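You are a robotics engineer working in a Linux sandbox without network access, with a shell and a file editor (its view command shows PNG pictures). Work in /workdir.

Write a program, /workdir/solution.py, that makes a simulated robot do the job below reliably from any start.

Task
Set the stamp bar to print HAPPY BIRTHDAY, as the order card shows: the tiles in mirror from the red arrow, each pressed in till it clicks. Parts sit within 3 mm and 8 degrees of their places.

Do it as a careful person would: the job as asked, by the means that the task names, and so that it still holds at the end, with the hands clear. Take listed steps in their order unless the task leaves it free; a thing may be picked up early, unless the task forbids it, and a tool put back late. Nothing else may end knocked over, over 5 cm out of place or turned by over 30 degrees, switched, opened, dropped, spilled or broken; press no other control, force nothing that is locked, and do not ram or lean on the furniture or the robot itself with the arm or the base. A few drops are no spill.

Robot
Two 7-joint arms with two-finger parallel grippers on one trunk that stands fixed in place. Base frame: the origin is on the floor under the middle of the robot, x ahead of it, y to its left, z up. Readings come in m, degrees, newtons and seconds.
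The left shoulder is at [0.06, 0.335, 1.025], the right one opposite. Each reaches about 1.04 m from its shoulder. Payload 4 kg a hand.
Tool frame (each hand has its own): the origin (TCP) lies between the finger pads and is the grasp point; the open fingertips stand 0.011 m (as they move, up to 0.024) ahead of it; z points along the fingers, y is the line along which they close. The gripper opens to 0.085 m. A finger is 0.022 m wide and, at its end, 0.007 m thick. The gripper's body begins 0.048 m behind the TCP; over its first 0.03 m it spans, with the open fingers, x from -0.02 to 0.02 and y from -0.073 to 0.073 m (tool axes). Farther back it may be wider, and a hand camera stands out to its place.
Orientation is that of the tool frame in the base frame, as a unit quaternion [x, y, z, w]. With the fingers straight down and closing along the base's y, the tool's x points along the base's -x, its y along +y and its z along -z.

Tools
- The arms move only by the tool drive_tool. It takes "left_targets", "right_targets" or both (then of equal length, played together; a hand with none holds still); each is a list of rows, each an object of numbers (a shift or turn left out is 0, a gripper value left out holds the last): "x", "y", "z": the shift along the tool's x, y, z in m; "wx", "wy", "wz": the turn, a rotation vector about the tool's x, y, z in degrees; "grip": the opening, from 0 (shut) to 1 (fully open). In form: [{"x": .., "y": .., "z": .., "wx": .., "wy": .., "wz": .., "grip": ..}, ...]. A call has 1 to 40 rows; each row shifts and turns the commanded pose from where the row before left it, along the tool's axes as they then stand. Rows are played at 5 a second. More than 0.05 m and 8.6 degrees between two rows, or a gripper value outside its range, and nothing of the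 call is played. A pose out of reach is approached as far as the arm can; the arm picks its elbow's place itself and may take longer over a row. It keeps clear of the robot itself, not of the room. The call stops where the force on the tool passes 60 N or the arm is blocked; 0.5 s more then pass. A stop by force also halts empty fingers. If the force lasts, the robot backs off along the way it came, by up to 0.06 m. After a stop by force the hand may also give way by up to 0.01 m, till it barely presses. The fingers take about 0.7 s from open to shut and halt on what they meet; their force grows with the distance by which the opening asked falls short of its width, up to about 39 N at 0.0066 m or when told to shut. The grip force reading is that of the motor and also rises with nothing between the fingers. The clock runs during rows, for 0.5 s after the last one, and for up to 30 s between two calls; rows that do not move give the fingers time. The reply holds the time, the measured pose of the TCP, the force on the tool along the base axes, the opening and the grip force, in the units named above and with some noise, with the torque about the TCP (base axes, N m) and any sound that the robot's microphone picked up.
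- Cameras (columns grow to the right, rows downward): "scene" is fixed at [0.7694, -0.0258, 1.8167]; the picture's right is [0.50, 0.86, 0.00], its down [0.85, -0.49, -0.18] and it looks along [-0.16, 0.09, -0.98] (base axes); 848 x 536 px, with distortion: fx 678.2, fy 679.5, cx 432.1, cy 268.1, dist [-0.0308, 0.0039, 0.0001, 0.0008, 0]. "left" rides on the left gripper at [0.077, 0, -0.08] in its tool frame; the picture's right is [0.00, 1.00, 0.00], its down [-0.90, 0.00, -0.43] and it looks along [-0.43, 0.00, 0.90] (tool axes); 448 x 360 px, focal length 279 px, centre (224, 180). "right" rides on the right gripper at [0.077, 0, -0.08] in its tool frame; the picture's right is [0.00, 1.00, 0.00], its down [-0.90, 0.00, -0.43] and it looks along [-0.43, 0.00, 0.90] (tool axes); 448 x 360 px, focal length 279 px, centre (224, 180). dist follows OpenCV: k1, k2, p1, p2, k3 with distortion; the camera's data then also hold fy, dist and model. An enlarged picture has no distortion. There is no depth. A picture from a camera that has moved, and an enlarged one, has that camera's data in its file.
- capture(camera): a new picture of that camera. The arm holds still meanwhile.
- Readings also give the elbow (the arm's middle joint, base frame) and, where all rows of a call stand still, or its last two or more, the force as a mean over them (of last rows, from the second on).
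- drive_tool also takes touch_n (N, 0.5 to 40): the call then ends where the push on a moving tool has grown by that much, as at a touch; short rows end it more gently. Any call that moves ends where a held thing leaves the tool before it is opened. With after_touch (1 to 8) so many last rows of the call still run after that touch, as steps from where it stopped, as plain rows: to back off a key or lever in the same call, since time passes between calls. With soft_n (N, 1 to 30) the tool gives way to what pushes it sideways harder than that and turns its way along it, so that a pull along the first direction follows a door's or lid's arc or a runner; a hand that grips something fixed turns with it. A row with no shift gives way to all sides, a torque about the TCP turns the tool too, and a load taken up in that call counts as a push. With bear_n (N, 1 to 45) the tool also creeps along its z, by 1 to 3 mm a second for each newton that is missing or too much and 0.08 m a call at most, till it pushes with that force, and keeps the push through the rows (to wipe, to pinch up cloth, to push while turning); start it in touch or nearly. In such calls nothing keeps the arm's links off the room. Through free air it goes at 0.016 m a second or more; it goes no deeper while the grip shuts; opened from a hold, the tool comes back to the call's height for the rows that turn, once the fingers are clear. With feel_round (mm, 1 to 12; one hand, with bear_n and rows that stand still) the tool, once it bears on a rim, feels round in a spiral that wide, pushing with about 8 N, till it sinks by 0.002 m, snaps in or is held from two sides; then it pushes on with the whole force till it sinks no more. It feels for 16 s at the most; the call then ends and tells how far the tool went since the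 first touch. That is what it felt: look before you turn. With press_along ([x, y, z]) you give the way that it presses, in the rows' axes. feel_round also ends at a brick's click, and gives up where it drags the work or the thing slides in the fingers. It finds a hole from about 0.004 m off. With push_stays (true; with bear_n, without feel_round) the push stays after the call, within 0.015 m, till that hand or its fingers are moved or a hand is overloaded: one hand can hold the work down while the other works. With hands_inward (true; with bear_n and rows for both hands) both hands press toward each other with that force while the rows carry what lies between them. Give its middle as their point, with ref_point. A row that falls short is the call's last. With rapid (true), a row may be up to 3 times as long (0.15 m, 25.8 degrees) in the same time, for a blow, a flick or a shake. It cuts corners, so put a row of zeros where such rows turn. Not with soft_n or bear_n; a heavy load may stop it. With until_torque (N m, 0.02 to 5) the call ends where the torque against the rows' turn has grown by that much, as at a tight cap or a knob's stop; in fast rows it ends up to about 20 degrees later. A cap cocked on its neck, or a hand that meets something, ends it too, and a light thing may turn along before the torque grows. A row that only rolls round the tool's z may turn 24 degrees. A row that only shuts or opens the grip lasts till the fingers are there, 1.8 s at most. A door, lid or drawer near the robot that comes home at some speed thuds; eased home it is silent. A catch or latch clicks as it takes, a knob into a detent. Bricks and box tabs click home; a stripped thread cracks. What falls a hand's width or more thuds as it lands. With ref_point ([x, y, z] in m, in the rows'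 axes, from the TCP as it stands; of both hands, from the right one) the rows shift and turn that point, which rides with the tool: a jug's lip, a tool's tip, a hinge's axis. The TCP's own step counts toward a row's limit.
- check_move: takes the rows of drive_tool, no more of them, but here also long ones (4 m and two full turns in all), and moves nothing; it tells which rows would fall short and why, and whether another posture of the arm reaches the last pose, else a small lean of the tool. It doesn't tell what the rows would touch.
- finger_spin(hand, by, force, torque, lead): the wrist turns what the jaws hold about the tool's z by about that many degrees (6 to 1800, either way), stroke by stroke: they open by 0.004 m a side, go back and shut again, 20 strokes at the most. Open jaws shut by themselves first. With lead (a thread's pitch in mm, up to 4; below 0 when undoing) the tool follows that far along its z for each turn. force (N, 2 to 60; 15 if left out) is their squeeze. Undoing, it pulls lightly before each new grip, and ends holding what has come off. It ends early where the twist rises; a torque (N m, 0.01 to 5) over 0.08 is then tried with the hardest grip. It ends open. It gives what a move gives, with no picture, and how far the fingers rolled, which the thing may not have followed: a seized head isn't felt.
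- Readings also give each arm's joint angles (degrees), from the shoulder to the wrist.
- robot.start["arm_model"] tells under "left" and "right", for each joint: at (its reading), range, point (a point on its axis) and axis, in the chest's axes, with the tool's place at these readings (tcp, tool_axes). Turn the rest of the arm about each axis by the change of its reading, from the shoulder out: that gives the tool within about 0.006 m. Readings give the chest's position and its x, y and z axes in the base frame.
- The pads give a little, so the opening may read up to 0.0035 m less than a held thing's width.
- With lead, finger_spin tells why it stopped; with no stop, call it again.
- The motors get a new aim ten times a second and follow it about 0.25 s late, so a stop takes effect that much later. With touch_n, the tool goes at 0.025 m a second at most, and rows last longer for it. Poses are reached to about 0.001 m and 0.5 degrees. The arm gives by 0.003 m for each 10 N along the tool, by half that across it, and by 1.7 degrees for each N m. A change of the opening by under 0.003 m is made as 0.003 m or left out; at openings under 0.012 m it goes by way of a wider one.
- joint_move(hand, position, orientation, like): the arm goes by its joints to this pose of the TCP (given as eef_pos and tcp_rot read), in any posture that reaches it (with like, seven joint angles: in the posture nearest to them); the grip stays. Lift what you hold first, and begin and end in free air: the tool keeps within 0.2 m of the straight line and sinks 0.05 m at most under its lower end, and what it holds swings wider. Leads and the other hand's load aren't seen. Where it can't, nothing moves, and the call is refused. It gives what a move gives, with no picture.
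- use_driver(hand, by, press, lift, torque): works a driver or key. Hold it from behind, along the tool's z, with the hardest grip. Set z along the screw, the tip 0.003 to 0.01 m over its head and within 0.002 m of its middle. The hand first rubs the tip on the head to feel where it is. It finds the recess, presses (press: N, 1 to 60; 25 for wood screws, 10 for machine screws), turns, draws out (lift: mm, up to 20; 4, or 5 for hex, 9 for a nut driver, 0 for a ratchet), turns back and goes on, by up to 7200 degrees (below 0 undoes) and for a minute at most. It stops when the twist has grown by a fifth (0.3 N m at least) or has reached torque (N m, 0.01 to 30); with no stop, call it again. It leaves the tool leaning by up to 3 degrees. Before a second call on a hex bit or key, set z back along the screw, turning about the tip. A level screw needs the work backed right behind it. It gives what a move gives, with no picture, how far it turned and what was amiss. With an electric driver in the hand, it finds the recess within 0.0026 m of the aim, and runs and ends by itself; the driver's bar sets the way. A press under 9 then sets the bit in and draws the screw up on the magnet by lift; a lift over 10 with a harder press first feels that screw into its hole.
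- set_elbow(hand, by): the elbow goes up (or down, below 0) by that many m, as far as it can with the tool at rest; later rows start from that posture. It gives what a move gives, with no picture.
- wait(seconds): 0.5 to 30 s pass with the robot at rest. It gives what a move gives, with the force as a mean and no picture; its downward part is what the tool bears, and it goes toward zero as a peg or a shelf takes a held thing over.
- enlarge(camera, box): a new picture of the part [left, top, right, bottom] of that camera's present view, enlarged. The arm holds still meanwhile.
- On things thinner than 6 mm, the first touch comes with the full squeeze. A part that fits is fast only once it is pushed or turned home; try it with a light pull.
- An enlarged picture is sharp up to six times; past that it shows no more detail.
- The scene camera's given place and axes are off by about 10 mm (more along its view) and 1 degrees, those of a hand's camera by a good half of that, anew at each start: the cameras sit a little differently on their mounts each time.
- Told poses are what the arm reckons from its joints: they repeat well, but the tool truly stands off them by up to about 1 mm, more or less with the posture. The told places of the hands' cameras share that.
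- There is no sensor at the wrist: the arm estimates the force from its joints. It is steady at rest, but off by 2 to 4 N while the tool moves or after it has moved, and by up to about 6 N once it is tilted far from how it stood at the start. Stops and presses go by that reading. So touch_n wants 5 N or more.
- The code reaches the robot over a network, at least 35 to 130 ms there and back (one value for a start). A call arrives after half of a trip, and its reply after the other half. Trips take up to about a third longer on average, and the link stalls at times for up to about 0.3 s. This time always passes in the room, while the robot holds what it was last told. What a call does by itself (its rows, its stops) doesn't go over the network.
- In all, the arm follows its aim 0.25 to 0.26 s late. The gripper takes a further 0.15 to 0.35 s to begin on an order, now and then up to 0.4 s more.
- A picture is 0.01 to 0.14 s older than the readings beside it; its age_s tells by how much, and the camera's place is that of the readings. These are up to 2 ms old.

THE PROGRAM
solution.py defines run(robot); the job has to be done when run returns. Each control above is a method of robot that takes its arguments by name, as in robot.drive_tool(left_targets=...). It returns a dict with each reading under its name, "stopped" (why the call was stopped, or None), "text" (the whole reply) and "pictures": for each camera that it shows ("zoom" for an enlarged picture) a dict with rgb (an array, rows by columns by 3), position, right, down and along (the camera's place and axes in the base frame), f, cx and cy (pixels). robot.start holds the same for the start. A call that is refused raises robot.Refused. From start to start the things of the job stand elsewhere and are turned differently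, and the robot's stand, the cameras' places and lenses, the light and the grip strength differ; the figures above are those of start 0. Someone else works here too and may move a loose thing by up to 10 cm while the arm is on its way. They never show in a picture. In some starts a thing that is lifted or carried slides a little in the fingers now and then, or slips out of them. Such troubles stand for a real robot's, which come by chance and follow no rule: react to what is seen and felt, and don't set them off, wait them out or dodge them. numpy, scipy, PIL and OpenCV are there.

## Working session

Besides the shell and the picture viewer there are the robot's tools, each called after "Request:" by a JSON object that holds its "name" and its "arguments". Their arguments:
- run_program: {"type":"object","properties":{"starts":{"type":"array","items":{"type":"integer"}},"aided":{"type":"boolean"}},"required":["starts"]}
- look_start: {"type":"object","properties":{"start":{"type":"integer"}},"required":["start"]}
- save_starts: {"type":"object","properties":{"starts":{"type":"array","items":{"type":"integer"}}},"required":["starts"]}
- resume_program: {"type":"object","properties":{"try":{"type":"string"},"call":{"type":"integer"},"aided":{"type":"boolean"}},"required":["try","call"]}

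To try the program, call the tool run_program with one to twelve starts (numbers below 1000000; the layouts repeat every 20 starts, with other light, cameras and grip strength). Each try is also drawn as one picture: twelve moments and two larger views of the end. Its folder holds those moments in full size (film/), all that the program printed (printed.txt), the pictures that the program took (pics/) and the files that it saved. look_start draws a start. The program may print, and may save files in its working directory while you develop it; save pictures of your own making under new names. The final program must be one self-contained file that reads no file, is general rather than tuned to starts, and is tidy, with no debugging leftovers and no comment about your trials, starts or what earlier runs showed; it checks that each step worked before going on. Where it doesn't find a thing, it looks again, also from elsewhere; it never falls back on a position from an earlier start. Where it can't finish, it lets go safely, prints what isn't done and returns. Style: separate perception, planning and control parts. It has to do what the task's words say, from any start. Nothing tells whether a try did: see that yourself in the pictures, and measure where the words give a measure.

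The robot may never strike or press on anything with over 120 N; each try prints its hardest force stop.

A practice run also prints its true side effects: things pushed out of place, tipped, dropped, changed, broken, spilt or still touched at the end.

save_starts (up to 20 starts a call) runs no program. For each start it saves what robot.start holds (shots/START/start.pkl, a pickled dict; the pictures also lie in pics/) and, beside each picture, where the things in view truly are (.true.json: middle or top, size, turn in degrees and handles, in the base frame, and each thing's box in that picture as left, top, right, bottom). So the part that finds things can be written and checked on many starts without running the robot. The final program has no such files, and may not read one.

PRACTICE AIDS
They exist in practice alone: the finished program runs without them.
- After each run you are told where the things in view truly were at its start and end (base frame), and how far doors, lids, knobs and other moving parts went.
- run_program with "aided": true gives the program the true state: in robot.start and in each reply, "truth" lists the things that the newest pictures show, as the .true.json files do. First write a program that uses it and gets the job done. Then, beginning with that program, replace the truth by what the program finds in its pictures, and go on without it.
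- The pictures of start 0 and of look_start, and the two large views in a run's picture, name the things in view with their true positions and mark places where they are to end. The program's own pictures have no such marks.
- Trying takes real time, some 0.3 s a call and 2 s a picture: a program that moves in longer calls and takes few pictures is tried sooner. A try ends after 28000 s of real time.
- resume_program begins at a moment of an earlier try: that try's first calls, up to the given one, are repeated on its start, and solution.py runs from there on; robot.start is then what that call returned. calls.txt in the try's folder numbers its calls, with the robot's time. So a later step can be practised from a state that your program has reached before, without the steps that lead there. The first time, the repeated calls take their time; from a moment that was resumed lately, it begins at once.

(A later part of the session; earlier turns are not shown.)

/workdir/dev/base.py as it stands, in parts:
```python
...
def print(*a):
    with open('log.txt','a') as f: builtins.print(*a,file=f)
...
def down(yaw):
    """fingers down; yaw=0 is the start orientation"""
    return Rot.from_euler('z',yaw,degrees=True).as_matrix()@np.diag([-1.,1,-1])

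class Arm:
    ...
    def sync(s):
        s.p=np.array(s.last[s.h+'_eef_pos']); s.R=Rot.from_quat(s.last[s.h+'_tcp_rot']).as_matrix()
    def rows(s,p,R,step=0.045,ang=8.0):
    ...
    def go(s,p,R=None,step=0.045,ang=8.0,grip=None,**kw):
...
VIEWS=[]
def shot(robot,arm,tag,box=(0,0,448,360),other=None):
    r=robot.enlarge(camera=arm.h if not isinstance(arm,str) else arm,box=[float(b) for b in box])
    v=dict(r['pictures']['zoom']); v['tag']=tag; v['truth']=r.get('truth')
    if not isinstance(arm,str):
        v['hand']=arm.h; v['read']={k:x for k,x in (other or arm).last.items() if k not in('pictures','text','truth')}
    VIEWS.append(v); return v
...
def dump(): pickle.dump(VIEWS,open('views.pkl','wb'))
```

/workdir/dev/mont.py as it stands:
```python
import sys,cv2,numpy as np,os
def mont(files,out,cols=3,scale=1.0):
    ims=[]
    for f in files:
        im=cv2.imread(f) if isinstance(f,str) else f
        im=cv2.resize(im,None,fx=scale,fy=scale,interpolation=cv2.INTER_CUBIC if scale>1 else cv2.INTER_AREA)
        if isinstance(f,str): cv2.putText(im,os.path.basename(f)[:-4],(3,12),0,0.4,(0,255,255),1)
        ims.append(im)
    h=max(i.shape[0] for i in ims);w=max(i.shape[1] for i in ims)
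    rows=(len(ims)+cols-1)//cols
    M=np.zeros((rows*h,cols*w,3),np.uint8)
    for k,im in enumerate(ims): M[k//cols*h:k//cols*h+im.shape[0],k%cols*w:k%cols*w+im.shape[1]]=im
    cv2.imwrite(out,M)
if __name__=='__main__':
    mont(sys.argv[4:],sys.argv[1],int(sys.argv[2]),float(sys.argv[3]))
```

View /workdir/dev/m.png

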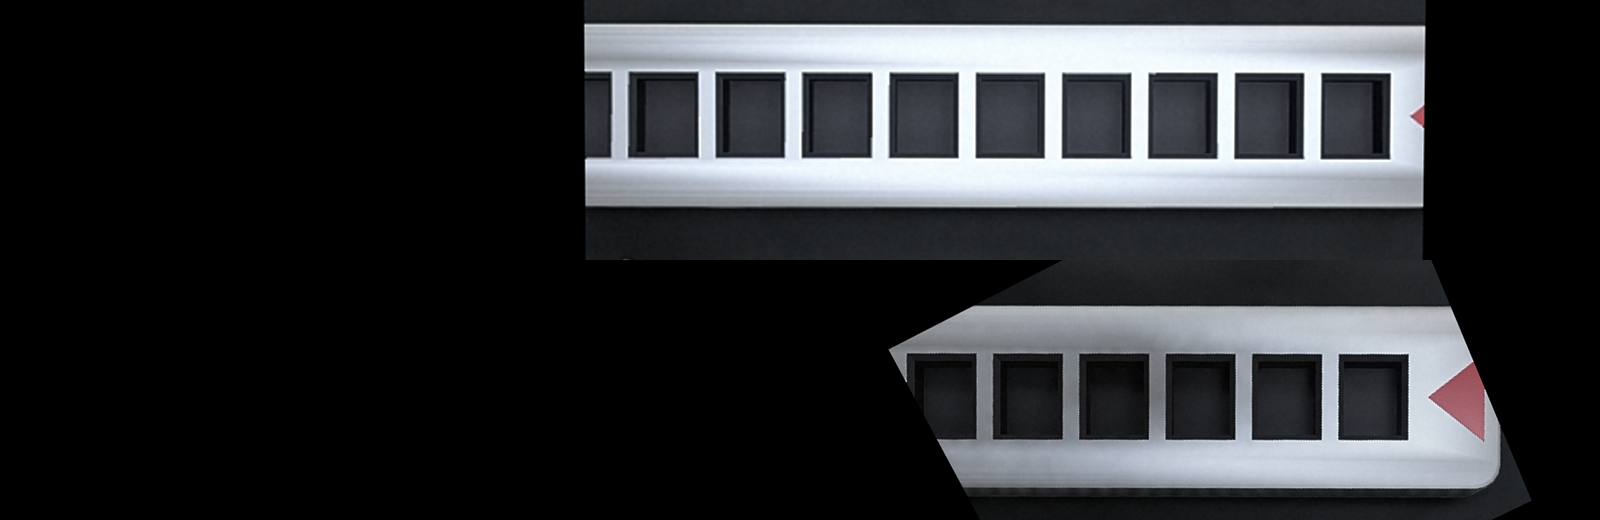

